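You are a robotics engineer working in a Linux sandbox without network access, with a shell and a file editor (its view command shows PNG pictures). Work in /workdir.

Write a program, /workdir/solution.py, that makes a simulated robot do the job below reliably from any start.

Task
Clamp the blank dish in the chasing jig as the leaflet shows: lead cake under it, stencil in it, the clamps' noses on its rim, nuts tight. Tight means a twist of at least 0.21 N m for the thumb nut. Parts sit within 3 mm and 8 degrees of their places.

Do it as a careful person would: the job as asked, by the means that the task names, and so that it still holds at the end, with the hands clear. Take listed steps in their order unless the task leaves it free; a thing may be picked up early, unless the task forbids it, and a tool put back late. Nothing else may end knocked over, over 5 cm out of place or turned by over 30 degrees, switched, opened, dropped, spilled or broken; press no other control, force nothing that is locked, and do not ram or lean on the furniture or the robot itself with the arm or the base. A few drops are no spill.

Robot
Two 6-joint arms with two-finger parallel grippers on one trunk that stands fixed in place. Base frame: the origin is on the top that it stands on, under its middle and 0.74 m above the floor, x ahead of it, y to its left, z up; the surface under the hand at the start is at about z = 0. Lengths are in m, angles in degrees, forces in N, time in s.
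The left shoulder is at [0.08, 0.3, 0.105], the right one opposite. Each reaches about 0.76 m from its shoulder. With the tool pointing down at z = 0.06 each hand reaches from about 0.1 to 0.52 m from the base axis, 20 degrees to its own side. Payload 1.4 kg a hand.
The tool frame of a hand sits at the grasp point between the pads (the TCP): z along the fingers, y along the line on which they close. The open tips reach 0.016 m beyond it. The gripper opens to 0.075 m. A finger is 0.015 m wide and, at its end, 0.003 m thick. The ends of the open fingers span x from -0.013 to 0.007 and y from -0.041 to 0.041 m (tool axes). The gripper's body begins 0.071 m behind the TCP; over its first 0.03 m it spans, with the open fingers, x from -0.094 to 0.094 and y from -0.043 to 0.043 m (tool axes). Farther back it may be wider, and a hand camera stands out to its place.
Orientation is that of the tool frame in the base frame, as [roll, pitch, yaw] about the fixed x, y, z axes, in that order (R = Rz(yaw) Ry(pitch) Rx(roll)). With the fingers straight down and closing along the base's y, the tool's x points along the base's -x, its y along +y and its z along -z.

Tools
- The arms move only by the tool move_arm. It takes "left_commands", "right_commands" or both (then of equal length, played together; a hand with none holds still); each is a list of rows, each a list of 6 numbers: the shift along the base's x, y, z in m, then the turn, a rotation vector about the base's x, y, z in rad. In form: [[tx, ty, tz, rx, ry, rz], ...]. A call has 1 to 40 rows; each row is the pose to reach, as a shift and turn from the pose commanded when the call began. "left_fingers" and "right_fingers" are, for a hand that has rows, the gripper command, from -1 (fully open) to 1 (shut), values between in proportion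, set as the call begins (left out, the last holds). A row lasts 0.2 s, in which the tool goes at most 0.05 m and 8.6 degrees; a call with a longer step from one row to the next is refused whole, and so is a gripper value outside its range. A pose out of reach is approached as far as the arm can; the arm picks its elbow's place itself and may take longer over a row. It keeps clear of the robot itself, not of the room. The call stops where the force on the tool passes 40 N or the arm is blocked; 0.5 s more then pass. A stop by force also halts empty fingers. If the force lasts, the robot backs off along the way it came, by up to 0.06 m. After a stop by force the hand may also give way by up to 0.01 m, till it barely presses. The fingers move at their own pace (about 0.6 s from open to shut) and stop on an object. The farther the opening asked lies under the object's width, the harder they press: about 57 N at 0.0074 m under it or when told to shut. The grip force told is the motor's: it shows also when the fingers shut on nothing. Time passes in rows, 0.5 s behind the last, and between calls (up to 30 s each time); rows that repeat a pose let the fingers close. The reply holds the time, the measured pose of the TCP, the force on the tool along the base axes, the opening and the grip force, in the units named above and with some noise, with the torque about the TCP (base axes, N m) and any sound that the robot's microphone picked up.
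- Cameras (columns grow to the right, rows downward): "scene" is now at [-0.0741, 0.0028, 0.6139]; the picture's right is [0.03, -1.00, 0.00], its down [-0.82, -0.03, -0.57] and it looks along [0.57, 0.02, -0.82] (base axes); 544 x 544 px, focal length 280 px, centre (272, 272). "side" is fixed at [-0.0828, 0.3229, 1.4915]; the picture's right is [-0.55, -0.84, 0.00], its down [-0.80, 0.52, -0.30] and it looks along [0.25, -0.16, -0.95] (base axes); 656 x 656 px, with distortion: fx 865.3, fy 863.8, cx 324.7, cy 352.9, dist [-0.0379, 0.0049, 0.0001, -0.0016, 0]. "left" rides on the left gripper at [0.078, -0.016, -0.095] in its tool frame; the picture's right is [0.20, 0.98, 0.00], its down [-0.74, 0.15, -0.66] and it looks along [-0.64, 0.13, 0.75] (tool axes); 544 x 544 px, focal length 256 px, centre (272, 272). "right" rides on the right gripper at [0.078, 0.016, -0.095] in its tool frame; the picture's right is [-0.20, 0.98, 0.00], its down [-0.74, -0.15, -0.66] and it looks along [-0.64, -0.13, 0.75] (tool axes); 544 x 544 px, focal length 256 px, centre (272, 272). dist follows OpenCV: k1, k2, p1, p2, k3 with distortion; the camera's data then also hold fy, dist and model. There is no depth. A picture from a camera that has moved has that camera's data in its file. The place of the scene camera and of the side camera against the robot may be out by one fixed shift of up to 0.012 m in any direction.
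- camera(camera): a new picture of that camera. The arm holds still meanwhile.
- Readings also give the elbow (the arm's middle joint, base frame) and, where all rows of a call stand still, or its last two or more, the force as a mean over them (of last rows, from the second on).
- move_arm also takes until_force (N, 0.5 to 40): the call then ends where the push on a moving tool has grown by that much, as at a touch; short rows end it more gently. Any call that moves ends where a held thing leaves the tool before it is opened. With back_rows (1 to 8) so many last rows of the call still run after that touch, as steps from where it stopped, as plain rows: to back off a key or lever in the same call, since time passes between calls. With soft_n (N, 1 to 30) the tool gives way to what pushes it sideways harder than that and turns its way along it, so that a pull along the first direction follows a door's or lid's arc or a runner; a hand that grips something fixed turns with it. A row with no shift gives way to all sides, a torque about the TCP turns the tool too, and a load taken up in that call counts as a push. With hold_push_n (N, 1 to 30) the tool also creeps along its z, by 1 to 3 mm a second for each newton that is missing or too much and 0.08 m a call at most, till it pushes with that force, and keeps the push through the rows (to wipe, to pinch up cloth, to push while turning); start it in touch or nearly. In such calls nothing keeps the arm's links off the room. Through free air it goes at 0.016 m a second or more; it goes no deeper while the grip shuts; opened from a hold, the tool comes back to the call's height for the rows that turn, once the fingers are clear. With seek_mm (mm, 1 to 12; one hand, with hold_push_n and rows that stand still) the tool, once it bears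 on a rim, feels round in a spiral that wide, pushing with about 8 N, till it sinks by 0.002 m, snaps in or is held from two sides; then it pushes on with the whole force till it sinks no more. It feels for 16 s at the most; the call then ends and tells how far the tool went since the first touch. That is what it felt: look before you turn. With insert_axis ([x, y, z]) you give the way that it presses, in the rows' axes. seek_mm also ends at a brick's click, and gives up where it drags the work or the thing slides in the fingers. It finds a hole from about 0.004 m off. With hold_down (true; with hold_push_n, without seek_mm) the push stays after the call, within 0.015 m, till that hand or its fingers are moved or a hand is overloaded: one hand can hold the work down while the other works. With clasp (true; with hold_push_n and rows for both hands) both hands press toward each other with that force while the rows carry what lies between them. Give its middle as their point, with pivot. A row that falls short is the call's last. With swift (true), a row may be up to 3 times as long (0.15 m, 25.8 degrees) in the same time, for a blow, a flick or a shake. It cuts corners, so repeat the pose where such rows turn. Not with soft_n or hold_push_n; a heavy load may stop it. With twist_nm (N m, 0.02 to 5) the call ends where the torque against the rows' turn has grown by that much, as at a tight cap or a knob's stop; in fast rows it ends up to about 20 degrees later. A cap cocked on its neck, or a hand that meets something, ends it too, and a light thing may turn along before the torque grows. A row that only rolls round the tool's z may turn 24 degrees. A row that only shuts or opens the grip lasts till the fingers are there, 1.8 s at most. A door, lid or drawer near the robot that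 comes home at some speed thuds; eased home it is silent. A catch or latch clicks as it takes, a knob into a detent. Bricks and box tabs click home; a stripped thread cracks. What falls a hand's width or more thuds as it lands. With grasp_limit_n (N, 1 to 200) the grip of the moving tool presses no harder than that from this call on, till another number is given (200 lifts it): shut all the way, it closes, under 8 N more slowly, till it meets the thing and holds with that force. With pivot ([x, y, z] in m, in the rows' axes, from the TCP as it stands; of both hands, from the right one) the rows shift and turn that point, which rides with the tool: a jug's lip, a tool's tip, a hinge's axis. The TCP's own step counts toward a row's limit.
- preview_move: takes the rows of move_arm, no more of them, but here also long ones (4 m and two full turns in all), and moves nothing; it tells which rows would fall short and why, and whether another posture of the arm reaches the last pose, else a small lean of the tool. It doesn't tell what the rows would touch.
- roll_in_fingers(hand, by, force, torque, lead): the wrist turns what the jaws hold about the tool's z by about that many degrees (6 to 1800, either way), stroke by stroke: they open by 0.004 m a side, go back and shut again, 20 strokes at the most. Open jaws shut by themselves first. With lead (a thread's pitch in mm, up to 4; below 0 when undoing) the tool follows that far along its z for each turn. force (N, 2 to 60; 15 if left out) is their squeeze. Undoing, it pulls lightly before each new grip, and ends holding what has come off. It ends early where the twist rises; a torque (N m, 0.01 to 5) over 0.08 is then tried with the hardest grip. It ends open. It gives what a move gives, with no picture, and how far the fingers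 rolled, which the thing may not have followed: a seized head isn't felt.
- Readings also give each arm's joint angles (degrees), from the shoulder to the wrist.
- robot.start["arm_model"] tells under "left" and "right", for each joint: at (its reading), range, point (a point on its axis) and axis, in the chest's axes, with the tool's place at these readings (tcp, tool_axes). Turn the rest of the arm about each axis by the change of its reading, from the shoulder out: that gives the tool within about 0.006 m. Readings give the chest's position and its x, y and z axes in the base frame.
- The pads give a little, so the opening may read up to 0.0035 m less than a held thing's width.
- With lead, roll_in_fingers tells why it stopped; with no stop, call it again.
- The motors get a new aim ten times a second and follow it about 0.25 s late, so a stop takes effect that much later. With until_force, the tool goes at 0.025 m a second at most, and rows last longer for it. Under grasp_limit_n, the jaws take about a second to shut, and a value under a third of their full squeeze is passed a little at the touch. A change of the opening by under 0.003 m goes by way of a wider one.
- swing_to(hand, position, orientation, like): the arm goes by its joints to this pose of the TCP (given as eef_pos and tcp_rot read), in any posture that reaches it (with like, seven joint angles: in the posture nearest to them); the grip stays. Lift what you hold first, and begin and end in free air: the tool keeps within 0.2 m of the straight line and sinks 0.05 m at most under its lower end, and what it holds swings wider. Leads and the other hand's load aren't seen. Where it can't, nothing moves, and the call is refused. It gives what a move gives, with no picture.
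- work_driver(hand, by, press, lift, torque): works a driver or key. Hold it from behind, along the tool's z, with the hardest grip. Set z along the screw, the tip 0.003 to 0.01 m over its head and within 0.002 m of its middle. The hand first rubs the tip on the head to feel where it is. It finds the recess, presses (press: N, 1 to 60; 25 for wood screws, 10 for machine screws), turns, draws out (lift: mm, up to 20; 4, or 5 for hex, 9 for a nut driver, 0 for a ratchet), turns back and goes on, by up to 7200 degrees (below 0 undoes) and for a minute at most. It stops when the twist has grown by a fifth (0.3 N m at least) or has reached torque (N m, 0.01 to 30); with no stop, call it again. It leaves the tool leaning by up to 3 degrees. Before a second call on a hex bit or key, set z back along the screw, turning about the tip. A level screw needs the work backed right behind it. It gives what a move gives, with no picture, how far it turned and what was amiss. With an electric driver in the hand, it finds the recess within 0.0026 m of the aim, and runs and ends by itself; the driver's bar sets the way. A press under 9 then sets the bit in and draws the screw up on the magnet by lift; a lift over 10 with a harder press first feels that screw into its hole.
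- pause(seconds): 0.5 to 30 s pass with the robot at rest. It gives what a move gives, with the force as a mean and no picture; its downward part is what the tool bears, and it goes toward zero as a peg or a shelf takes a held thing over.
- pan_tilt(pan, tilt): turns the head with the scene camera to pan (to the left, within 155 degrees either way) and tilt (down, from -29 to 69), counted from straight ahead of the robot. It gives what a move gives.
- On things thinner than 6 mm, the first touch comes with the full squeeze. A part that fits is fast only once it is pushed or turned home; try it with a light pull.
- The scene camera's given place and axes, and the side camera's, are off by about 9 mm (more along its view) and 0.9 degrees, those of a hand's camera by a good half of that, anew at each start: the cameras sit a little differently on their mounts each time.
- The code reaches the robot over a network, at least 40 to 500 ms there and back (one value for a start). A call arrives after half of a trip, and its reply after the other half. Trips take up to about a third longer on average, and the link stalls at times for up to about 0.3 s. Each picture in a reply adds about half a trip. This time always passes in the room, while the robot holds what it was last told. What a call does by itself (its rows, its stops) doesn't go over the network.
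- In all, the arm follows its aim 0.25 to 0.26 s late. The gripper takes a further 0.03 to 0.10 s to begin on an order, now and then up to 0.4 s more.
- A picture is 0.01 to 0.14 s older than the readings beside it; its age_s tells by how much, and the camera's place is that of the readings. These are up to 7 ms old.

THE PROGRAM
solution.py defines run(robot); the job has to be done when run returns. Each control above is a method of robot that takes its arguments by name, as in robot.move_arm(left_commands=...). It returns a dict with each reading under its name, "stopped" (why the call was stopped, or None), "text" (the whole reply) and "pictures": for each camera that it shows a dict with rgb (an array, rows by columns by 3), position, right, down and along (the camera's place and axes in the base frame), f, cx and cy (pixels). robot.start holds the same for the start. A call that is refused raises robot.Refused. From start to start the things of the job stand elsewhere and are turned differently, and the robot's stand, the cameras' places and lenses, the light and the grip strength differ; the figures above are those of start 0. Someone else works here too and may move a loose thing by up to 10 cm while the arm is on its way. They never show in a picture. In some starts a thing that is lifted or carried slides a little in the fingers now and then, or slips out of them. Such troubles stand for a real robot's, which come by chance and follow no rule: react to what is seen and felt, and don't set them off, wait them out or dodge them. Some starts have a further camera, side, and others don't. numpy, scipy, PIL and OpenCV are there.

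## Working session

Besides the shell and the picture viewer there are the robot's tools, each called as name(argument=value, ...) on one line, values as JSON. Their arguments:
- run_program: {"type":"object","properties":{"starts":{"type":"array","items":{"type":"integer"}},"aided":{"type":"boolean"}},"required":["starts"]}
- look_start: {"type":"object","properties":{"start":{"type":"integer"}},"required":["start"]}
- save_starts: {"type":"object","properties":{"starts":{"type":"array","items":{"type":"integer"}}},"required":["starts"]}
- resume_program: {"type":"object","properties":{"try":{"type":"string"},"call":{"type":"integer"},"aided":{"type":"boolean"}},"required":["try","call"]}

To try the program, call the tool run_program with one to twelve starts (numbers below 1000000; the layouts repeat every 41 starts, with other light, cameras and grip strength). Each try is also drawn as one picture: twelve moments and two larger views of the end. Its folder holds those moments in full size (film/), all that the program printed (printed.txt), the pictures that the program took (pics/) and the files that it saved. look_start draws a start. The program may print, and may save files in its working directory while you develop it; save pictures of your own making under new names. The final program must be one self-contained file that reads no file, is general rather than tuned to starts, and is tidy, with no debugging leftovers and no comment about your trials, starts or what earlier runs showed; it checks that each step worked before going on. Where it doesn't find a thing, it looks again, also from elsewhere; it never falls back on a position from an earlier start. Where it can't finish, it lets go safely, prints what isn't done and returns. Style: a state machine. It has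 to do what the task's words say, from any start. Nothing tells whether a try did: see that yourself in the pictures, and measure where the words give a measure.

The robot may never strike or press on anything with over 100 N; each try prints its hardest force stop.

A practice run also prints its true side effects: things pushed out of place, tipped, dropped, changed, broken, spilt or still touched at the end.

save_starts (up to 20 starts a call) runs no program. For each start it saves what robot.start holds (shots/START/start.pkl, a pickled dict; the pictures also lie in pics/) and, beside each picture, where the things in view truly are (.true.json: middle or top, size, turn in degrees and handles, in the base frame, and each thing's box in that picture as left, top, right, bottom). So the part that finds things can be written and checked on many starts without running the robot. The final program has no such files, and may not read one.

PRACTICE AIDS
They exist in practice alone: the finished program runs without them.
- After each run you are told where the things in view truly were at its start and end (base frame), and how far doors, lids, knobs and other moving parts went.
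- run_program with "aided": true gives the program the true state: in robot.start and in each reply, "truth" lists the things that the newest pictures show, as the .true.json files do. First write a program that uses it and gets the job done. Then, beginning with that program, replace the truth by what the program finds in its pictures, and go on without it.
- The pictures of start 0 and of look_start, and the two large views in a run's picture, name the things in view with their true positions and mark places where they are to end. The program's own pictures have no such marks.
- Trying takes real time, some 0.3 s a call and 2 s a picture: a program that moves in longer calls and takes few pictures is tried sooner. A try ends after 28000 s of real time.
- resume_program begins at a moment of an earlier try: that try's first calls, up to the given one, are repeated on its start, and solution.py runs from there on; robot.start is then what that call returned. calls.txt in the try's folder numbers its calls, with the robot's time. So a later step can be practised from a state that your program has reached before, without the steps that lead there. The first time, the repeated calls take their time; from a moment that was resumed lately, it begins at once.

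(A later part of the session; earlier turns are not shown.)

```bash
cd /workdir && ls && cat mk.sh && wc -l src/*.py exp/*.py && cat src/a_geometry.py src/b_shapes.py
```

```text
__pycache__
exp
mk.sh
old
pics
runs
shots
solution.py
src
start0
tools
v
#!/bin/bash
cd /workdir; cat src/[a-z]_*.py exp/head.py "$@" > solution.py; python3 -m py_compile solution.py
   116 src/a_geometry.py
   176 src/b_shapes.py
   178 src/c_vision.py
   315 src/d_arm.py
    38 src/e_calib.py
   141 src/f_space.py
   109 src/g_find.py
   190 src/h_plan.py
    95 src/i_world.py
   485 src/j_job.py
    34 exp/head.py
    38 exp/selfcol.py
    19 exp/survey.py
    73 exp/x1.py
    64 exp/x2.py
    21 exp/x3.py
  2092 total
import contextlib
import copy
import itertools
import re
from collections import namedtuple
from functools import lru_cache, partial

import cv2
import numpy as np
from scipy import ndimage
from scipy.optimize import least_squares
from scipy.spatial import ConvexHull
from scipy.spatial.transform import Rotation

MM = 0.001
DEG = np.pi / 180
UP = np.array([0.0, 0.0, 1.0])
RANDOM = np.random.default_rng(0)


class Trouble(Exception):
    """A step did not work out and has to be tried anew."""


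# ---------------------------------------------------------------- geometry

def turn_about(axis, angle):
    """The rotation about a base axis, for one angle or an array of them."""
    i, j = (axis + 1) % 3, (axis + 2) % 3
    axes = np.zeros(np.shape(angle) + (3, 3))
    axes[..., axis, axis] = 1
    axes[..., i, i] = axes[..., j, j] = np.cos(angle)
    axes[..., j, i], axes[..., i, j] = np.sin(angle), -np.sin(angle)
    return axes


rx, ry, rz = (partial(turn_about, axis) for axis in range(3))


def unit(v):
    v = np.asarray(v, float)
    return v / np.maximum(np.linalg.norm(v, axis=-1, keepdims=True), 1e-12)


def wrap(a, period=2 * np.pi):
    return (a + period / 2) % period - period / 2


def frame(position=(0, 0, 0), axes=np.eye(3)):
    pose = np.zeros(np.broadcast_shapes(np.shape(position)[:-1], np.shape(axes)[:-2]) + (4, 4))
    pose[..., :3, 3], pose[..., :3, :3], pose[..., 3, 3] = position, axes, 1
    return pose


def flat(x, y, yaw=0.0, z=0.0):
    return frame((x, y, z), rz(yaw))


def inv(pose):
    return frame(-pose[:3, :3].T @ pose[:3, 3], pose[:3, :3].T)


def apply(pose, points):
    """Points of a body at one pose, or at each of an array of poses."""
    points = np.asarray(points)
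    position = pose[..., :3, 3] if min(pose.ndim - 1, points.ndim) == 1 else pose[..., None, :3, 3]
    return points @ np.swapaxes(pose[..., :3, :3], -1, -2) + position


def twist(x):
    return frame(x[:3], cv2.Rodrigues(np.asarray(x[3:6], float))[0])


def turn_of(axes):
    return Rotation.from_matrix(axes).as_rotvec()


def untwist(pose):
    return np.r_[pose[:3, 3], turn_of(pose[:3, :3])]


def shifted(pose, shift):
    return frame(pose[..., :3, 3] + shift, pose[..., :3, :3])


def raised(pose, height):
    return shifted(pose, height * UP)


def between(a, b, share):
    turn = cv2.Rodrigues(share * turn_of(b[:3, :3] @ a[:3, :3].T))[0]
    return frame(a[:3, 3] + share * (b[:3, 3] - a[:3, 3]), turn @ a[:3, :3])


def yaw_of(pose):
    return np.arctan2(pose[..., 1, 0], pose[..., 0, 0])


def level(pose):
    return frame(pose[:3, 3], rz(yaw_of(pose)))


def tilt_of(pose):
    return np.arccos(np.clip(pose[2, 2], -1, 1))


def apart(a, b):
    """Distance of two poses as seen from above."""
    return np.linalg.norm(a[:2, 3] - b[:2, 3])


def downward(yaw, lean=0.0):
    """Tool axes with the camera looking towards yaw and the fingers leaning that way."""
    return rz(yaw) @ ry(np.pi - lean)


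# ---------------------------------------------------------------- shapes

class Shape:
    """Edge samples of a body, and the convex solids that may hide them.

    A row holds a point, the edge's direction, the normals of the two faces that meet
    there, and whether the edge also shows where it is no outline.
    """

    def __init__(self, rows=(), solids=()):
        self.rows = np.reshape(np.asarray(rows, float), (-1, 13))
        self.solids = list(solids)

    def __add__(self, other):
        return Shape(np.vstack([self.rows, other.rows]), self.solids + other.solids)

    def moved(self, pose):
        axes, rows = pose[:3, :3], self.rows.copy()
        rows[:, :12] = (rows[:, :12].reshape(-1, 3) @ axes.T).reshape(-1, 12)
        rows[:, :3] += pose[:3, 3]
        normals = [s[:, :3] @ axes.T for s in self.solids]
        return Shape(rows, [np.c_[n, s[:, 3] - n @ pose[:3, 3]] for n, s in zip(normals, self.solids)])

    def seen_from(self, eye):
        rows = self.rows
        sight = eye - rows[:, :3]
        first, second = (rows[:, 6:9] * sight).sum(1) > 0, (rows[:, 9:12] * sight).sum(1) > 0
        rows = rows[(first != second) | (first & second & (rows[:, 12] > 0))]
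        return rows[~hidden(rows[:, :3], eye, self.solids)]


def hidden(points, eye, solids, swell=-0.2 * MM):
    """Tells for each point whether one of the solids lies between it and the eye."""
    out = np.zeros(len(points), bool)
    length = np.linalg.norm(eye - points, axis=1)
    rays = (eye - points) / length[:, None]
    for faces in solids:
        height, rate = points @ faces[:, :3].T + faces[:, 3] - swell, rays @ faces[:, :3].T
        reach = -height / np.where(np.abs(rate) < 1e-9, 1e-9, rate)
        enter = np.where(rate < 0, reach, -np.inf).max(1)
        leave = np.where(rate >= 0, reach, np.inf).min(1)
        out |= (leave > np.maximum(enter, 0) + 0.25 * MM) & (enter < length)
    return out


def solid(points):
    return np.unique(np.round(ConvexHull(points).equations, 7), axis=0)


def edge(a, b, first, second, count, crease=True):
    a, b = np.asarray(a, float), np.asarray(b, float)
    shares = 0.1 + 0.8 * (np.arange(count) + 0.5) / max(count, 1)
    return [np.r_[a + (b - a) * t, unit(b - a), first, second, crease] for t in shares]


def prism(outline, foot, top, counts, upright, foot_edges=True, bevel=0.1):
    """An upright prism over an anticlockwise outline; sizes in mm."""
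    corners, foot, top, bevel = np.c_[outline, np.zeros(len(outline))] * MM, foot * MM, top * MM, bevel * MM
    sides = list(zip(corners, np.roll(corners, -1, 0)))
    normals = [unit(np.cross(b - a, UP)) for a, b in sides]
    rows, points = [], []
    for i, ((a, b), normal) in enumerate(zip(sides, normals)):
        for height, up in [(top, UP), (foot, -UP)][:1 + foot_edges]:
            inner, outer = height * UP - bevel * normal, height * UP - bevel * up
            rows += edge(a + inner, b + inner, up, unit(up + normal), counts[i], False)
            rows += edge(a + outer, b + outer, unit(up + normal), normal, counts[i])
        rows += edge(a + foot * UP, a + top * UP, normals[i - 1], normal, upright)
        inset = bevel * (normal + normals[i - 1]) / (1 + normal @ normals[i - 1])
        points += [a - inset + foot * UP, a + (foot + bevel) * UP, a + (top - bevel) * UP, a - inset + top * UP]
    return Shape(rows, [solid(points)])


def box(x0, x1, y0, y1, *rest):
    return prism([[x0, y0], [x1, y0], [x1, y1], [x0, y1]], *rest)


def lathe(profile, count, upright=0, filled=True, creases=True):
    """A body of revolution with a profile of (radius, height) points; sizes in mm."""
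    def at(v, a):
        return np.array([v[0] * np.cos(a), v[0] * np.sin(a), v[1]])

    profile = np.array(profile) * MM
    steps = np.diff(profile, axis=0)
    normals = unit(np.c_[steps[:, 1], -steps[:, 0]])
    rows = [np.r_[at(profile[i], a), -np.sin(a), np.cos(a), 0, at(normals[i - 1], a), at(normals[i], a), creases]
            for i in range(1, len(profile) - 1) for a in np.arange(count) * 2 * np.pi / count]
    for i, normal in enumerate(normals):
        if normal[0] > 0.9 and steps[i, 1] > 4 * MM:
            for a in np.arange(0, 360, 10) * DEG:
                rows += edge(at(profile[i], a), at(profile[i + 1], a),
                             at(normal, a - 5 * DEG), at(normal, a + 5 * DEG), upright, False)
    corners = [at(v, a) for v in profile for a in np.arange(0, 360, 18) * DEG]
    return Shape(rows, [solid(corners)] if filled else [])


def loft(near, far, count, cap=0):
    """The solid between two quadrilaterals, of which only the outline shows."""
    middle = np.vstack([near, far]).mean(0)
    normals, rows = [], []
    for i, j in zip(range(4), (1, 2, 3, 0)):
        normal = unit(np.cross(far[j] - near[i], far[i] - near[j]))
        normals.append(normal * np.sign(normal @ (near[i] + near[j] + far[i] + far[j] - 4 * middle)))
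    for i, j in zip(range(4), (1, 2, 3, 0)):
        rows += edge(near[i], far[i], normals[i - 1], normals[i], count, False)
        rows += edge(near[i], near[j], UP, normals[i], cap, False)
    return Shape(rows, [solid(np.vstack([near, far]))])


# Cross-sections of a finger in mm: tool z, its two x and its two distances from the jaw.
FINGER = np.array([[14.33, 5.99, -6.15, 0.0, 2.81], [-12.3, 6.01, -29.03, 0.72, 7.53],
                   [-52.0, 6.27, -65.02, 3.56, 23.91]])
TIP = FINGER[0][0] * MM


def finger_sections(width, side):
    return [np.array([[x * MM, side * (width / 2 + y * MM), z * MM]
                      for x, y in ((front, inner), (front, outer), (back, outer), (back, inner))])
            for z, front, back, inner, outer in FINGER]


def fingers_shape(width):
    shape = Shape()
    for side in (1, -1):
        tip, knee, root = finger_sections(width, side)
        shape += loft(tip, knee, 16, 4) + loft(knee, root, 16)
    return shape


PLATE_RADIUS, PLATE_TOP = 122 * MM, 13.9 * MM
STUD_CIRCLE, STUD_TOP, PAD_TOP = 88.2 * MM, 86 * MM, 55.9 * MM


def jig_shape():
    """The jig, with its x axis through the block that faces the leaflet."""
    shape = lathe([[0, 0], [122, 0], [122, 13.9], [0, 13.9]], 120)
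    shape += lathe([[33.5, 13.9], [33.5, 19.3], [29.8, 19.3], [29.8, 13.9]], 40, filled=False)
    post = box(78.9, 116, -16.4, 16.4, 13.9, 50.6, [8] * 4, 8, False)
    post += box(102.4, 116, -10.7, 10.7, 50.6, 55.9, [5] * 4, 0, False)
    for y in (10.7, -16.9):
        post += box(102.4, 116.2, y, y + 6.2, 50.6, 62.9, [4, 1, 4, 1], 3, False)
    post += lathe([[2.9, 50.6], [2.9, 85], [1.9, 86], [0, 86]], 14, 10, creases=False).moved(flat(STUD_CIRCLE, 0))
    lug = box(117, 140.2, -11.8, 11.8, 0, 6.2, [4, 5, 4, 0], 0)
    for piece, turns in ((post, (0, 120, 240)), (lug, (90, 270))):
        for turn in turns:
            shape += piece.moved(flat(0, 0, turn * DEG))
    return shape


def leaflet_shape():
    """The outline of the leaflet's board, which leans back along x."""
    corners = np.array([[-96.5, 210, 0], [-96.5, -210, 0], [50, -210, 265], [50, 210, 265]]) * MM
    face = unit(np.cross(corners[1] - corners[0], corners[2] - corners[1]))
    return Shape([row for a, b in zip(corners, np.roll(corners, -1, 0)) for row in edge(a, b, face, -face, 30)])


def bore(radius, top, count=20):
    return lathe([[radius + 1, top], [radius, top], [radius, top - 2]], count, filled=False)


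def rounded(profile, count, upright):
    return lathe(profile, count, upright, creases=False)


JIG, LEAFLET = jig_shape(), leaflet_shape()
SHAPES = {
    'cake': rounded([[0, 0], [27, 0], [28, 1], [28, 13], [27, 14], [0, 14]], 72, 3),
    'dish': rounded([[0, 1], [62, 3], [66, 8], [70, 30], [69.5, 30.8], [0, 30.8]], 90, 4)
    + lathe([[68, 30.8], [67.2, 30.8], [64, 8]], 90, filled=False, creases=False),
    'stencil': rounded([[0, 0], [60.3, 0], [60.3, 1.5], [0, 1.5]], 90, 0)
    + rounded([[0, 1.5], [8.3, 1.5], [9.6, 26], [10.6, 28.5], [10.6, 34], [9.8, 35], [0, 35]], 24, 6),
    'clamp': prism([[25, -3.7], [25, 3.7], [12.8, 10], [-25.9, 10], [-25.9, -10], [12.8, -10]],
                   0, 12, [4, 6, 14, 8, 14, 6], 3, bevel=0.8) + bore(4.7, 12),
    'nut': rounded([[0, 0], [12.9, 0], [13.9, 1], [13.9, 14], [12.9, 15], [0, 15]], 48, 4) + bore(4.2, 15),
}
```

```bash
cd /workdir && cat src/c_vision.py
```

```text
# ---------------------------------------------------------------- pictures

Fit = namedtuple('Fit', 'pose quality count share weight')
NO_FIT = Fit(np.eye(4), 0.0, 0, 0.0, np.zeros((6, 6)))
FACINGS = 8


class View:
    """A picture with the pose of its camera, and what is known to stand in front of things."""

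    def __init__(self, picture, pose=None):
        self.rgb = np.asarray(picture['rgb'])
        self.image = cv2.GaussianBlur(self.rgb.astype(np.float32), (0, 0), 0.6)
        self.focal = picture['f']
        self.centre = np.array([picture['cx'], picture['cy']]) - 0.5
        self.pose = camera_pose(picture) if pose is None else pose
        self.blocked = np.zeros(self.rgb.shape[:2], bool)
        self.screens, self.fingers = [], []
        self.responses = {}

    def pixels(self, points):
        """Projects points given in the camera's frame."""
        return points[..., :2] / np.maximum(points[..., 2:], 1e-3) * self.focal + self.centre

    def project(self, points):
        return self.pixels(apply(inv(self.pose), points))

    def clear(self, pixels):
        size = np.array(self.blocked.shape[::-1])
        column, row = np.moveaxis(np.clip(np.round(pixels), 0, size - 1).astype(int), -1, 0)
        return ((pixels > 3) & (pixels < size - 4)).all(-1) & ~self.blocked[row, column]

    def without(self, bodies):
        """This view with the pictures of convex bodies, given by their corners, left out."""
        view, mask = copy.copy(self), self.blocked.astype(np.uint8)
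        for corners in bodies + self.fingers:
            points = apply(inv(self.pose), corners)
            if np.any(points[:, 2] > 10 * MM):
                points[:, 2] = np.maximum(points[:, 2], 10 * MM)
                outline = cv2.convexHull(np.clip(self.pixels(points), -9000, 9000).astype(np.int32))
                cv2.fillConvexPoly(mask, outline, 1)
                cv2.polylines(mask, [outline], True, 1, 3)
        view.blocked, view.responses = mask > 0, {}
        return view

    def distance(self, pose):
        return np.linalg.norm(self.pose[:3, 3] - pose[:3, 3])

    def span(self, pose, reach):
        return int(reach * self.focal / self.distance(pose)) + 3

    def edges(self, shape, pose):
        """The edge samples that should show: their points, pixels and normals in the picture."""
        local = inv(self.pose) @ pose
        rows = shape.seen_from(inv(local)[:3, 3])
        rows = rows[self.clear(self.pixels(apply(local, rows[:, :3])))]
        rows = rows[~hidden(apply(pose, rows[:, :3]), self.pose[:3, 3], self.screens, 1.0 * MM)]
        pixels = self.pixels(apply(local, rows[:, :3]))
        along = unit(self.pixels(apply(local, rows[:, :3] + 1e-4 * rows[:, 3:6])) - pixels)
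        return rows[:, :3], pixels, along[:, ::-1] * [1, -1]

    def sample(self, pixels, image=None):
        pixels = pixels.astype(np.float32)
        return cv2.remap(self.image if image is None else image, pixels[..., 0], pixels[..., 1],
                         cv2.INTER_CUBIC, borderMode=cv2.BORDER_REPLICATE)

    def nearest_edges(self, pixels, normals, reach):
        """Distance along each normal to the likeliest edge, and that edge's contrast."""
        steps = np.arange(-reach - 1, reach + 1.01, 0.5)
        lines = pixels[:, None] + steps[None, :, None] * normals[:, None]
        along = (normals[:, ::-1] * [1, -1])[:, None]
        profile = sum(self.sample(lines + offset * along) for offset in (-1.5, 0, 1.5)) / 3
        slope, steps = np.linalg.norm(profile[:, 2:] - profile[:, :-2], axis=2), steps[1:-1]
        inner = slope[:, 1:-1]
        score = ((inner >= slope[:, :-2]) & (inner > slope[:, 2:])) * np.sqrt(inner)
        score *= np.exp(-0.5 * (steps[1:-1] / (0.8 * reach)) ** 2)
        best, found = score.argmax(1) + 1, score.max(1) > 0
        before, peak, after = (slope[np.arange(len(pixels)), best + k] for k in (-1, 0, 1))
        distance = steps[best] + 0.25 * (before - after) / np.minimum(before - 2 * peak + after, -1e-6)
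        return distance * found, peak * found

    def fit(self, shape, pose, spread, reaches=(6, 4, 3, 2, 2), prior=None):
        """Moves a shape until its edges lie on those of the picture.

        spread says how far it may be from the prior pose, along and about its own axes.
        """
        prior, stiffness = pose if prior is None else prior, np.diag(1 / np.array(spread) ** 2)
        for reach in reaches:
            points, pixels, normals = self.edges(shape, pose)
            if len(points) < 10:
                return NO_FIT._replace(pose=pose)
            distance, contrast = self.nearest_edges(pixels, normals, reach)
            goal, trust = (pixels * normals).sum(1) + distance, np.clip(contrast / 16, 0, 1)
            for _ in range(4):
                local = inv(self.pose) @ pose
                seen = apply(local, points)
                error = goal - (self.pixels(seen) * normals).sum(1)
                rate = np.c_[normals, -(normals * seen[:, :2]).sum(1) / seen[:, 2]]
                rate = rate * self.focal / seen[:, 2:] @ local[:3, :3]
                rate = np.c_[rate, np.cross(points, rate)]
                say = trust / (1 + (error / (0.25 * reach)) ** 2)
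                weight = rate.T @ (rate * say[:, None])
                pull = rate.T @ (say * error) - stiffness @ untwist(inv(prior) @ pose)
                pose = pose @ twist(np.linalg.solve(weight + stiffness, pull))
        share = len(points) / max(len(shape.seen_from((inv(pose) @ self.pose)[:3, 3])), 1)
        return Fit(pose, float((trust * (np.abs(error) < 0.8)).mean()), len(points), share, weight)

    def response(self, slack):
        """For each facing, how much an edge of that facing lies within slack of each pixel."""
        if slack not in self.responses:
            maps = edge_maps(self.image) * ~self.blocked
            disc = cv2.getStructuringElement(cv2.MORPH_ELLIPSE, (2 * slack + 1,) * 2)
            self.responses[slack] = np.array([cv2.blur(cv2.dilate(m, disc), (3, 3)) for m in maps])
        return self.responses[slack]

    def search(self, shape, poses, span, spread, slack=1, keep=4):
        """Slides the shape up to span pixels around each of the poses and fits the best matches."""
        maps = np.pad(self.response(slack), ((0, 0), (span, span), (span, span)))
        stride, found = max(slack, 1), []
        for pose in poses:
            points, pixels, normals = self.edges(shape, pose)
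            if len(points) < 10:
                continue
            thin = slice(None, None, len(points) // 200 + 1)
            score = np.mean([maps[k, v:v + 2 * span + 1:stride, u:u + 2 * span + 1:stride] for (u, v), k
                             in zip(np.round(pixels[thin]).astype(int), facing_of(normals[thin]))], axis=0)
            for row, column in zip(*np.nonzero(score == ndimage.maximum_filter(score, 7))):
                found.append((score[row, column], pose, points.mean(0), np.array([column, row]) * stride - span))
        fits = []
        for _, pose, middle, slide in sorted(found, key=lambda f: -f[0])[:keep]:
            start = self.slid(pose, middle, slide, spread)
            fits.append(self.fit(shape, start, spread, (3 * slack + 2, 2 * slack + 2, 3, 2, 2), prior=pose))
        return best_of(fits + [NO_FIT._replace(pose=poses[0])])

    def hunt(self, shape, pose, span, spread, enough):
        """Searches from random poses within the spread, and again around the best match, till it is good."""
        best = self.search(shape, [pose], span, spread, 1 + (span > 20))
        for scale in (0.8, 0.5, 0.8, 0.3):
            if best.quality < enough:
                around = pose if scale > 0.6 else best.pose
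                seeds = [around @ twist(x) for x in RANDOM.normal(size=(40, 6)) * spread * scale]
                best = best_of([best, self.search(shape, seeds, span, spread, 1 + (span * scale > 20), 8)])
        return best

    def slid(self, pose, point, slide, spread):
        """The likeliest pose in which the given point of a body shows so many pixels away."""
        goal, variance = self.project(apply(pose, point)) + slide, np.array(spread) ** 2
        for _ in range(3):
            here = self.project(apply(pose, point))
            rate = np.array([self.project(apply(pose @ twist(step), point)) - here
                             for step in 1e-5 * np.eye(6)]).T / 1e-5
            pose = pose @ twist(variance * (rate.T @ np.linalg.solve(rate * variance @ rate.T + 0.1 * np.eye(2),
                                                                     goal - here)))
        return pose


def best_of(fits):
    return max(fits, key=lambda fit: fit.quality, default=NO_FIT)


def camera_pose(picture):
    axes = np.array([picture['right'], picture['down'], picture['along']], float).T
    return frame(picture['position'], Rotation.from_matrix(axes).as_matrix())


def facing_of(normals):
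    return np.round(np.arctan2(normals[:, 1], normals[:, 0]) / np.pi * FACINGS).astype(int) % FACINGS


def edge_maps(image, contrast=8.0):
    """Edge strength from 0 to 1, for each direction in which an edge may face."""
    dx, dy = (cv2.Sobel(image, cv2.CV_32F, *order) / 8 for order in ((1, 0), (0, 1)))
    xx, yy, xy = (dx * dx).sum(2), (dy * dy).sum(2), (dx * dy).sum(2)
    strength, facing = np.sqrt(xx + yy), 0.5 * np.arctan2(2 * xy, xx - yy)
    strength = strength ** 2 / (strength ** 2 + contrast ** 2)
    return np.array([strength * np.cos(facing - k * np.pi / FACINGS) ** 8 for k in range(FACINGS)], np.float32)
```

```bash
cd /workdir && cat src/d_arm.py src/e_calib.py
```

```text
# ---------------------------------------------------------------- arms

SIDES = {'left': 1.0, 'right': -1.0}
SHOULDER, UPPER_ARM, FOREARM, WRIST = 0.02, 0.264, np.hypot(0.06, 0.245), 0.074
BEND = np.arctan2(0.06, 0.245)
TOOL = np.array([0.044, 0.0, 0.1663])
LOWEST = np.array([-148, -88, 17, -88, -88, -118]) * DEG
HIGHEST = np.array([148, 118, 175, 88, 88, 118]) * DEG
MOUNTS = {'left': twist([0.0779, -0.0162, -0.095, -0.5998, -0.48814, 1.30365]),
          'right': twist([0.0779, 0.0162, -0.095, -0.51513, -0.63265, 1.68977])}
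STIFFNESS = np.array([80.0, 80.0, 80.0, 10.0, 10.0, 10.0])
FRICTION = np.array([0.4, 1.0, 0.85, 0.75, 0.65, 0.6]) * DEG
LEVERS = np.array([0.4, 0.4, 0.35, 0.25, 0.18, 0.1])
TUCKED, AT_EASE = np.array([[-32, 106, 80, 0, 0], [10, 75, 80, 0, 0]]) * DEG
FULL_OPENING = 75 * MM
GRIPPER_ROW = 385


def base_of(name):
    return np.array([0.06, 0.3 * SIDES[name], 0.105])


def link_frames(name, q):
    """Frames at the shoulder, the elbow, the forearm's end, the wrist and the TCP."""
    swing = frame(base_of(name), rz(q[..., 0]))
    shoulder = swing @ frame((SHOULDER, 0, 0), ry(q[..., 1]))
    elbow = shoulder @ frame((0, 0, UPPER_ARM), ry(q[..., 2]))
    forearm = elbow @ frame((-0.06, 0, 0.245), ry(q[..., 3]))
    wrist = forearm @ frame((0, 0, WRIST), rx(q[..., 4]) @ rz(q[..., 5]))
    return shoulder, elbow, forearm, wrist, wrist @ frame(TOOL)


def forward(name, q):
    return link_frames(name, q)[-1]


def inverse(name, pose):
    """The joints for a pose or an array of poses; beyond its reach the arm is stretched out."""
    x, y, z = np.moveaxis(apply(pose, -TOOL) - base_of(name), -1, 0)
    swing = np.arctan2(y, x)
    axes = rz(-swing) @ pose[..., :3, :3]
    pitch = np.arctan2(axes[..., 0, 2], axes[..., 2, 2]) % (2 * np.pi)
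    out, up = np.hypot(x, y) - SHOULDER - WRIST * np.sin(pitch), z - WRIST * np.cos(pitch)
    cosine = np.clip((out * out + up * up - UPPER_ARM ** 2 - FOREARM ** 2) / (2 * UPPER_ARM * FOREARM), -1, 1)
    elbow = np.arccos(cosine)
    shoulder = np.arctan2(out, up) - np.arctan2(FOREARM * np.sin(elbow), UPPER_ARM + FOREARM * cosine)
    return np.stack([swing, shoulder, elbow + BEND, pitch - shoulder - elbow - BEND,
                     np.arcsin(np.clip(-axes[..., 1, 2], -1, 1)), np.arctan2(axes[..., 1, 0], axes[..., 1, 1])], -1)


def usable(q, margin=3 * DEG):
    """Whether joints are within their ranges, with the wrist clear of the base's axis."""
    out = SHOULDER + UPPER_ARM * np.sin(q[..., 1]) + FOREARM * np.sin(q[..., 1] + q[..., 2] - BEND) \
        + WRIST * np.sin(q[..., 1:4].sum(-1))
    return np.all((q > LOWEST + margin) & (q < HIGHEST - margin), -1) & (out > 50 * MM)


def balls_along(a, b, radius, count):
    return np.c_[np.linspace(a, b, count), np.broadcast_to(radius, count)] * MM


@lru_cache(None)
def hand_balls(name, opening_mm):
    """Balls (x, y, z, radius) that fill the fingers, the gripper's body and the camera."""
    side, balls = SIDES[name], []
    for z in (13, 8, 2, -5, -13, -23, -34, -47, -60):
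        front, back, inner, outer = (np.interp(-z, -FINGER[:, 0], column) for column in FINGER.T[1:])
        radius, count = (outer - inner) / 2, 3 + int((front - back) / 15)
        for y in np.array([1, -1]) * (opening_mm / 2 + inner + radius):
            balls.append(balls_along((front - radius, y, z), (back + radius, y, z), radius, count))
    for y in (-22, 22):
        balls.append(balls_along((-72, y, -88), (-16, y, -88), 24, 3))
    balls.append(balls_along((-44, 0, -112), (-44, 0, -140), 42, 2))
    balls.append(balls_along((10, -8 * side, -118), (62, -14 * side, -108), 14, 3))
    balls.append(balls_along((82, -17 * side, -100), (82, -17 * side, -100), 19, 1))
    return np.vstack(balls)


LINK_BALLS = (balls_along((0, 0, 160), (0, 0, 264), np.array([38, 42, 45, 50]), 4),
              balls_along((-60, 0, 20), (-60, 0, 245), np.array([48, 44, 38, 38, 38, 42]), 6),
              balls_along((0, 0, 74), (-55, 0, 74), 40, 2))


def arm_balls(name, q, hand):
    """Centres and radii of the balls that fill an arm, the hand's first."""
    shoulder, elbow, forearm, _, tool = link_frames(name, q)
    groups = list(zip((tool, shoulder, elbow, forearm), (hand, *LINK_BALLS)))
    return (np.concatenate([apply(pose, balls[:, :3]) for pose, balls in groups], -2),
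            np.concatenate([balls[:, 3] for _, balls in groups]))


class Link:
    """Passes calls to the robot and keeps the newest readings."""

    def __init__(self, robot):
        self.robot = robot
        self.readings = robot.start
        self.log = [('start', {}, robot.start, None)]  #DEV

    def call(self, control, **arguments):
        try:
            reply = getattr(self.robot, control)(**arguments)
        except self.robot.Refused as refusal:
            raise Trouble(f'{control} was refused: {refusal}') from None
        if 'left_eef_pos' in reply:
            self.readings = reply
        self.log.append((control, arguments, {k: v for k, v in reply.items() if k != 'pictures'}, {k: {a: b for a, b in v.items() if a != 'rgb'} for k, v in reply.get('pictures', {}).items()}))  #DEV
        return reply

    def picture(self, camera):
        return self.call('camera', camera=camera)['pictures'][camera]

    def scene(self, pan, tilt):
        self.call('pan_tilt', pan=float(np.clip(pan / DEG, -150, 150)), tilt=float(np.clip(tilt / DEG, 0, 68)))
        view = View(self.picture('scene'))
        view.index = len(self.log) - 1  #DEV
        VIEWS.append(dict(index=view.index, name='scene', pose=view.pose, t=self.readings['t']))  #DEV
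        return view


class Arm:
    """One arm with its hand camera.

    Joints are counted as the motors read them. Poses are true ones: the readings with the
    joints' offsets and the base's shift, both measured with the camera. Commands lead the
    wanted joints by the lag that friction causes, which is learnt on the way.
    """

    def __init__(self, link, name):
        self.link, self.name = link, name
        self.errors = np.zeros(9)
        self.mount = MOUNTS[name]
        self.band, self.bias, self.load = FRICTION.copy(), np.zeros(6), None
        self.home = self.aim = self.joints
        self.aim_known, self.barred = True, []
        self.mount_quality = 0.0
        picture = link.readings.get('pictures', {}).get(name) or link.picture(name)
        self.picture_shift = picture['position'] - (self.reading @ self.mount)[:3, 3]
        self.measure_mount(picture)

    @property
    def reading(self):
        readings = self.link.readings
        axes = Rotation.from_euler('xyz', readings[self.name + '_tcp_rot'], degrees=True).as_matrix()
        return frame(readings[self.name + '_eef_pos'], axes)

    @property
    def joints(self):
        return inverse(self.name, self.reading)

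    @property
    def width(self):
        return max(self.link.readings[self.name + '_gripper_width'], 0.0)

    @property
    def pose(self):
        return self.pose_at(self.joints)

    def pose_at(self, q, errors=None):
        errors = self.errors if errors is None else errors
        return shifted(forward(self.name, q + errors[:6]), errors[6:])

    def joints_for(self, pose):
        return inverse(self.name, shifted(pose, -self.errors[6:])) - self.errors[:6]

    def need(self, pose):
        q = self.joints_for(pose)
        if not usable(q, 0.3 * DEG):
            raise Trouble(f'the {self.name} arm does not reach {np.round(pose[:3, 3], 3)}')
        return q

    def send(self, aims, opening=None, stride=35 * MM, turn=8 * DEG, rest=2, **options):
        """Takes the command through the given joints."""
        path = [self.aim]
        for aim in aims:
            start, aim = path[-1], np.clip(aim, LOWEST, HIGHEST)
            for count in itertools.count(1):
                steps = [start + (aim - start) * k / count for k in range(count + 1)]
                poses = [forward(self.name, q) for q in steps]
                moves = np.array([untwist(inv(a) @ b) for a, b in zip(poses, poses[1:])])
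                if np.linalg.norm(moves[:, :3], axis=1).max() <= stride \
                        and np.linalg.norm(moves[:, 3:], axis=1).max() <= turn:
                    break
            path += steps[1:]
        path = path[1:] + [path[-1]] * rest
        if opening is not None:
            options[self.name + '_fingers'] = float(np.clip(1 - 2 * opening / FULL_OPENING, -1, 1))
        while path:
            origin, poses = forward(self.name, self.aim), forward(self.name, np.array(path[:40]))
            rows = np.c_[poses[:, :3, 3] - origin[:3, 3], turn_of(poses[:, :3, :3] @ origin[:3, :3].T)]
            rows = list(itertools.takewhile(lambda row: np.linalg.norm(row[3:]) < 170 * DEG, rows.tolist()))
            reply = self.link.call('move_arm', **{self.name + '_commands': rows}, **options)
            short = re.search(r'out of reach.*?row (\d+)', reply['text'])
            if reply['stopped'] or short:
                self.aim, self.aim_known = self.joints + self.sag(self.joints), False
                if short and len(path) > 1:
                    row = int(short[1]) - 1
                    self.barred.append(path[row])
                    self.send(path[max(row - 4, 0):row][:1], rest=1) if row else None
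                raise Trouble(f"the {self.name} arm stopped: {reply['stopped'] or 'out of reach'}")
            self.aim, path = path[len(rows) - 1], path[len(rows):]

    def sag(self, q):
        """How far the command has to lead the joints for the hand to stay there without friction."""
        if self.load is None:
            return self.bias
        weight, centre = self.load
        heights = [apply(self.pose_at(q + step), centre)[2] for step in 1e-5 * np.eye(7, 6)]
        return self.bias + weight * (np.array(heights[:6]) - heights[6]) / 1e-5 / STIFFNESS

    def recover_aim(self):
        """In free air, sets the command to a known pose again after a stop has changed it."""
        if self.aim_known:
            return
        aim = np.clip(self.joints + self.sag(self.joints), LOWEST + DEG, HIGHEST - DEG)
        pose = forward(self.name, aim)
        with contextlib.suppress(Trouble):
            self.link.call('swing_to', hand=self.name, position=pose[:3, 3].tolist(),
                           orientation=Rotation.from_matrix(pose[:3, :3]).as_euler('xyz', degrees=True).tolist(),
                           like=list(self.link.readings[self.name + '_joint angles']))
            self.aim, self.aim_known = aim, True

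    def follow(self, goals, free=True, least=0.15 * DEG, extra=0.0, **options):
        """Takes the joints through the goals, each led by its friction in the way it turns."""
        here = start = self.joints
        sense, aims = np.zeros(6), []
        for goal in goals:
            moving = np.abs(goal - here) > least
            way = np.sign(goal - here) * moving
            if np.any(way != sense):
                aims.append(here + self.sag(here) + way * self.band)
            start, here, sense = here, np.where(moving, goal, here), way
            aims.append(here + self.sag(here) + sense * (self.band + extra))
        self.send(aims, **options)
        if free:
            reached = self.joints
            surplus = self.aim - reached - self.sag(reached) - sense * self.band
            surplus = np.clip(surplus, -0.6 * DEG, 0.6 * DEG) * ((reached - start) * sense > 0.1 * DEG)
            self.bias = self.bias + 0.45 * surplus
            self.band = np.clip(self.band + 0.25 * sense * surplus, 0.4 * FRICTION, 2.2 * FRICTION)

    def glide(self, pose, stride=15 * MM, **options):
        """Goes to the pose in a straight line."""
        start = self.pose
        count = int(np.linalg.norm(pose[:3, 3] - start[:3, 3]) / (20 * MM)) + 1
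        goals = [self.need(between(start, pose, k / count)) for k in range(1, count + 1)]
        self.follow(goals, stride=stride, **options)

    def settle(self, pose, point=(0, 0, 0), within=0.6 * MM, upright=2.5 * MM, rounds=14, free=True):
        """Brings a point that rides with the tool exactly over its place, at last by the wrist alone."""
        goal, place, extra = self.need(pose), apply(pose, point), np.zeros(6)
        for attempt in range(rounds):
            here = self.joints
            miss = place - apply(self.pose, point)
            turn = turn_of(pose[:3, :3] @ self.pose[:3, :3].T)
            step = np.where(np.abs(goal - here) > np.array([0.35, 0.5, 0.4, 9, 9, 9]) * DEG, goal - here, 0)
            if abs(miss[2]) > upright:
                step[1:3] = (goal - here)[1:3]
            print('      settle', attempt, np.round(miss * 1e3, 1), np.round(turn / DEG, 1), np.round((goal - here) / DEG, 2)) if VERBOSE > 1 else None  #DEV
            if attempt > rounds // 2:
                step[:] = 0
            if not step.any() and np.linalg.norm(miss[:2]) < within and abs(turn[2]) < 1.0 * DEG:
                break
            step[3:] = self.wrist_step(here + step, pose, point)
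            step *= np.abs(step) > np.array([0.1, 0.1, 0.1, 0.07, 0.1, 0.5]) * DEG
            self.follow([here + step], free, least=1e-6, extra=extra, stride=5 * MM, rest=1)
            extra = (extra + 0.15 * DEG) * (step != 0) * (np.abs(self.joints - here) < 0.07 * DEG)
        print('    settled', attempt, np.round((place - apply(self.pose, point)) * 1e3, 1), np.round(turn / DEG, 1)) if VERBOSE > 0 else None  #DEV
        return np.linalg.norm((place - apply(self.pose, point))[:2]) < 2 * within

    def dipped(self, q, depth):
        """The joints with the hand lowered by the shoulder alone, which leaves the others' friction at rest."""
        radius = np.linalg.norm((self.pose_at(q)[:3, 3] - base_of(self.name))[:2]) - SHOULDER
        return q + np.eye(6)[1] * depth / radius

    def wrist_step(self, q, pose, point):
        """The turn of the wrist's joints that brings the point over its place and keeps the heading."""
        def miss(joints):
            now = self.pose_at(joints)
            return np.r_[(apply(pose, point) - apply(now, point))[:2], 0.03 * turn_of(pose[:3, :3] @ now[:3, :3].T)]

        rates = np.array([miss(q) - miss(q + step) for step in 1e-5 * np.eye(6)[3:]]).T / 1e-5
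        return np.linalg.lstsq(rates, miss(q), rcond=None)[0]

    def set_fingers(self, opening, **options):
        self.send([], opening, rest=4, **options)

    def look(self):
        """A picture of the hand camera, with the gripper masked out."""
        picture = self.link.picture(self.name)
        q = inverse(self.name, shifted(camera_pose(picture), -self.picture_shift) @ inv(MOUNTS[self.name]))
        if self.mount_quality < 0.85 and self.width > 0.9 * FULL_OPENING:
            self.measure_mount(picture)
        view = View(picture, self.pose_at(q) @ self.mount)
        view.joints, view.tool = q, self.pose_at(q)
        view.blocked[GRIPPER_ROW:] = True
        view.screens = fingers_shape(self.width).moved(view.tool).solids
        view.fingers = [apply(view.tool, np.vstack(pair)) for side in (1, -1)
                        for pair in itertools.pairwise(finger_sections(self.width, side))]
        view.index = len(self.link.log) - 1  #DEV
        VIEWS.append(dict(index=view.index, name=self.name, joints=q, pose=view.pose, mount=self.mount, width=self.width, errors=self.errors.copy(), t=self.link.readings['t']))  #DEV
        return view

    def measure_mount(self, picture):
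        """Finds how the camera sits on the hand from how it sees the fingers."""
        view = View(picture, np.eye(4))
        view.blocked[GRIPPER_ROW:] = True
        shape, nominal = fingers_shape(self.width), inv(MOUNTS[self.name])
        spread = (5 * MM,) * 3 + (0.25 * DEG,) * 3
        for x, y in itertools.product((-4 * MM, 0, 4 * MM), repeat=2):
            fit = view.fit(shape, nominal @ frame((x, y, 0)), spread, (10, 6, 4, 3, 2, 2), nominal)
            if fit.quality > self.mount_quality:
                self.mount, self.mount_quality = inv(fit.pose), fit.quality


# ---------------------------------------------------------------- calibration

class Calibration:
    """Solves for the jig's pose and the arms' errors from views of the jig."""

    ERROR_SPREAD = np.r_[np.array([2, 0.8, 0.8, 3.5, 3.5, 2]) * DEG, 20 * MM, 20 * MM, 6 * MM]

    def __init__(self, arms, jig):
        self.arms, self.sightings = arms, []
        self.guess = np.array([jig[0, 3], jig[1, 3], yaw_of(jig)])
        self.place = self.guess.copy()

    @property
    def jig(self):
        return flat(*self.place)

    def add(self, arm, view, fit):
        floor = np.diag(np.array([0.4 * MM] * 3 + [0.15 * DEG] * 3) ** 2)
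        covariance = np.linalg.inv(fit.weight + 1e-3 * np.eye(6)) + floor
        self.sightings.append((arm, view.joints, inv(view.pose) @ fit.pose,
                               np.linalg.cholesky(np.linalg.inv(covariance)).T))
        start = np.concatenate([self.place] + [a.errors for a in self.arms])
        solution = least_squares(self.misfit, start, loss='soft_l1', f_scale=2.0, x_scale='jac', max_nfev=12).x
        self.place = solution[:3]
        for a, errors in zip(self.arms, solution[3:].reshape(-1, 9)):
            a.errors = errors

    def misfit(self, x):
        jig, errors = flat(*x[:3]), dict(zip(self.arms, x[3:].reshape(-1, 9)))
        terms = [(x[:3] - self.guess) / [15 * MM, 15 * MM, 3 * DEG]]
        for arm in self.arms:
            slip = (arm.pose_at(arm.home, errors[arm]) - forward(arm.name, arm.home))[:3, 3]
            terms += [errors[arm] / self.ERROR_SPREAD, slip / (5 * MM)]
        for arm, q, seen, weight in self.sightings:
            terms.append(weight @ untwist(inv(arm.pose_at(q, errors[arm]) @ arm.mount @ seen) @ jig))
        return np.concatenate(terms)
```

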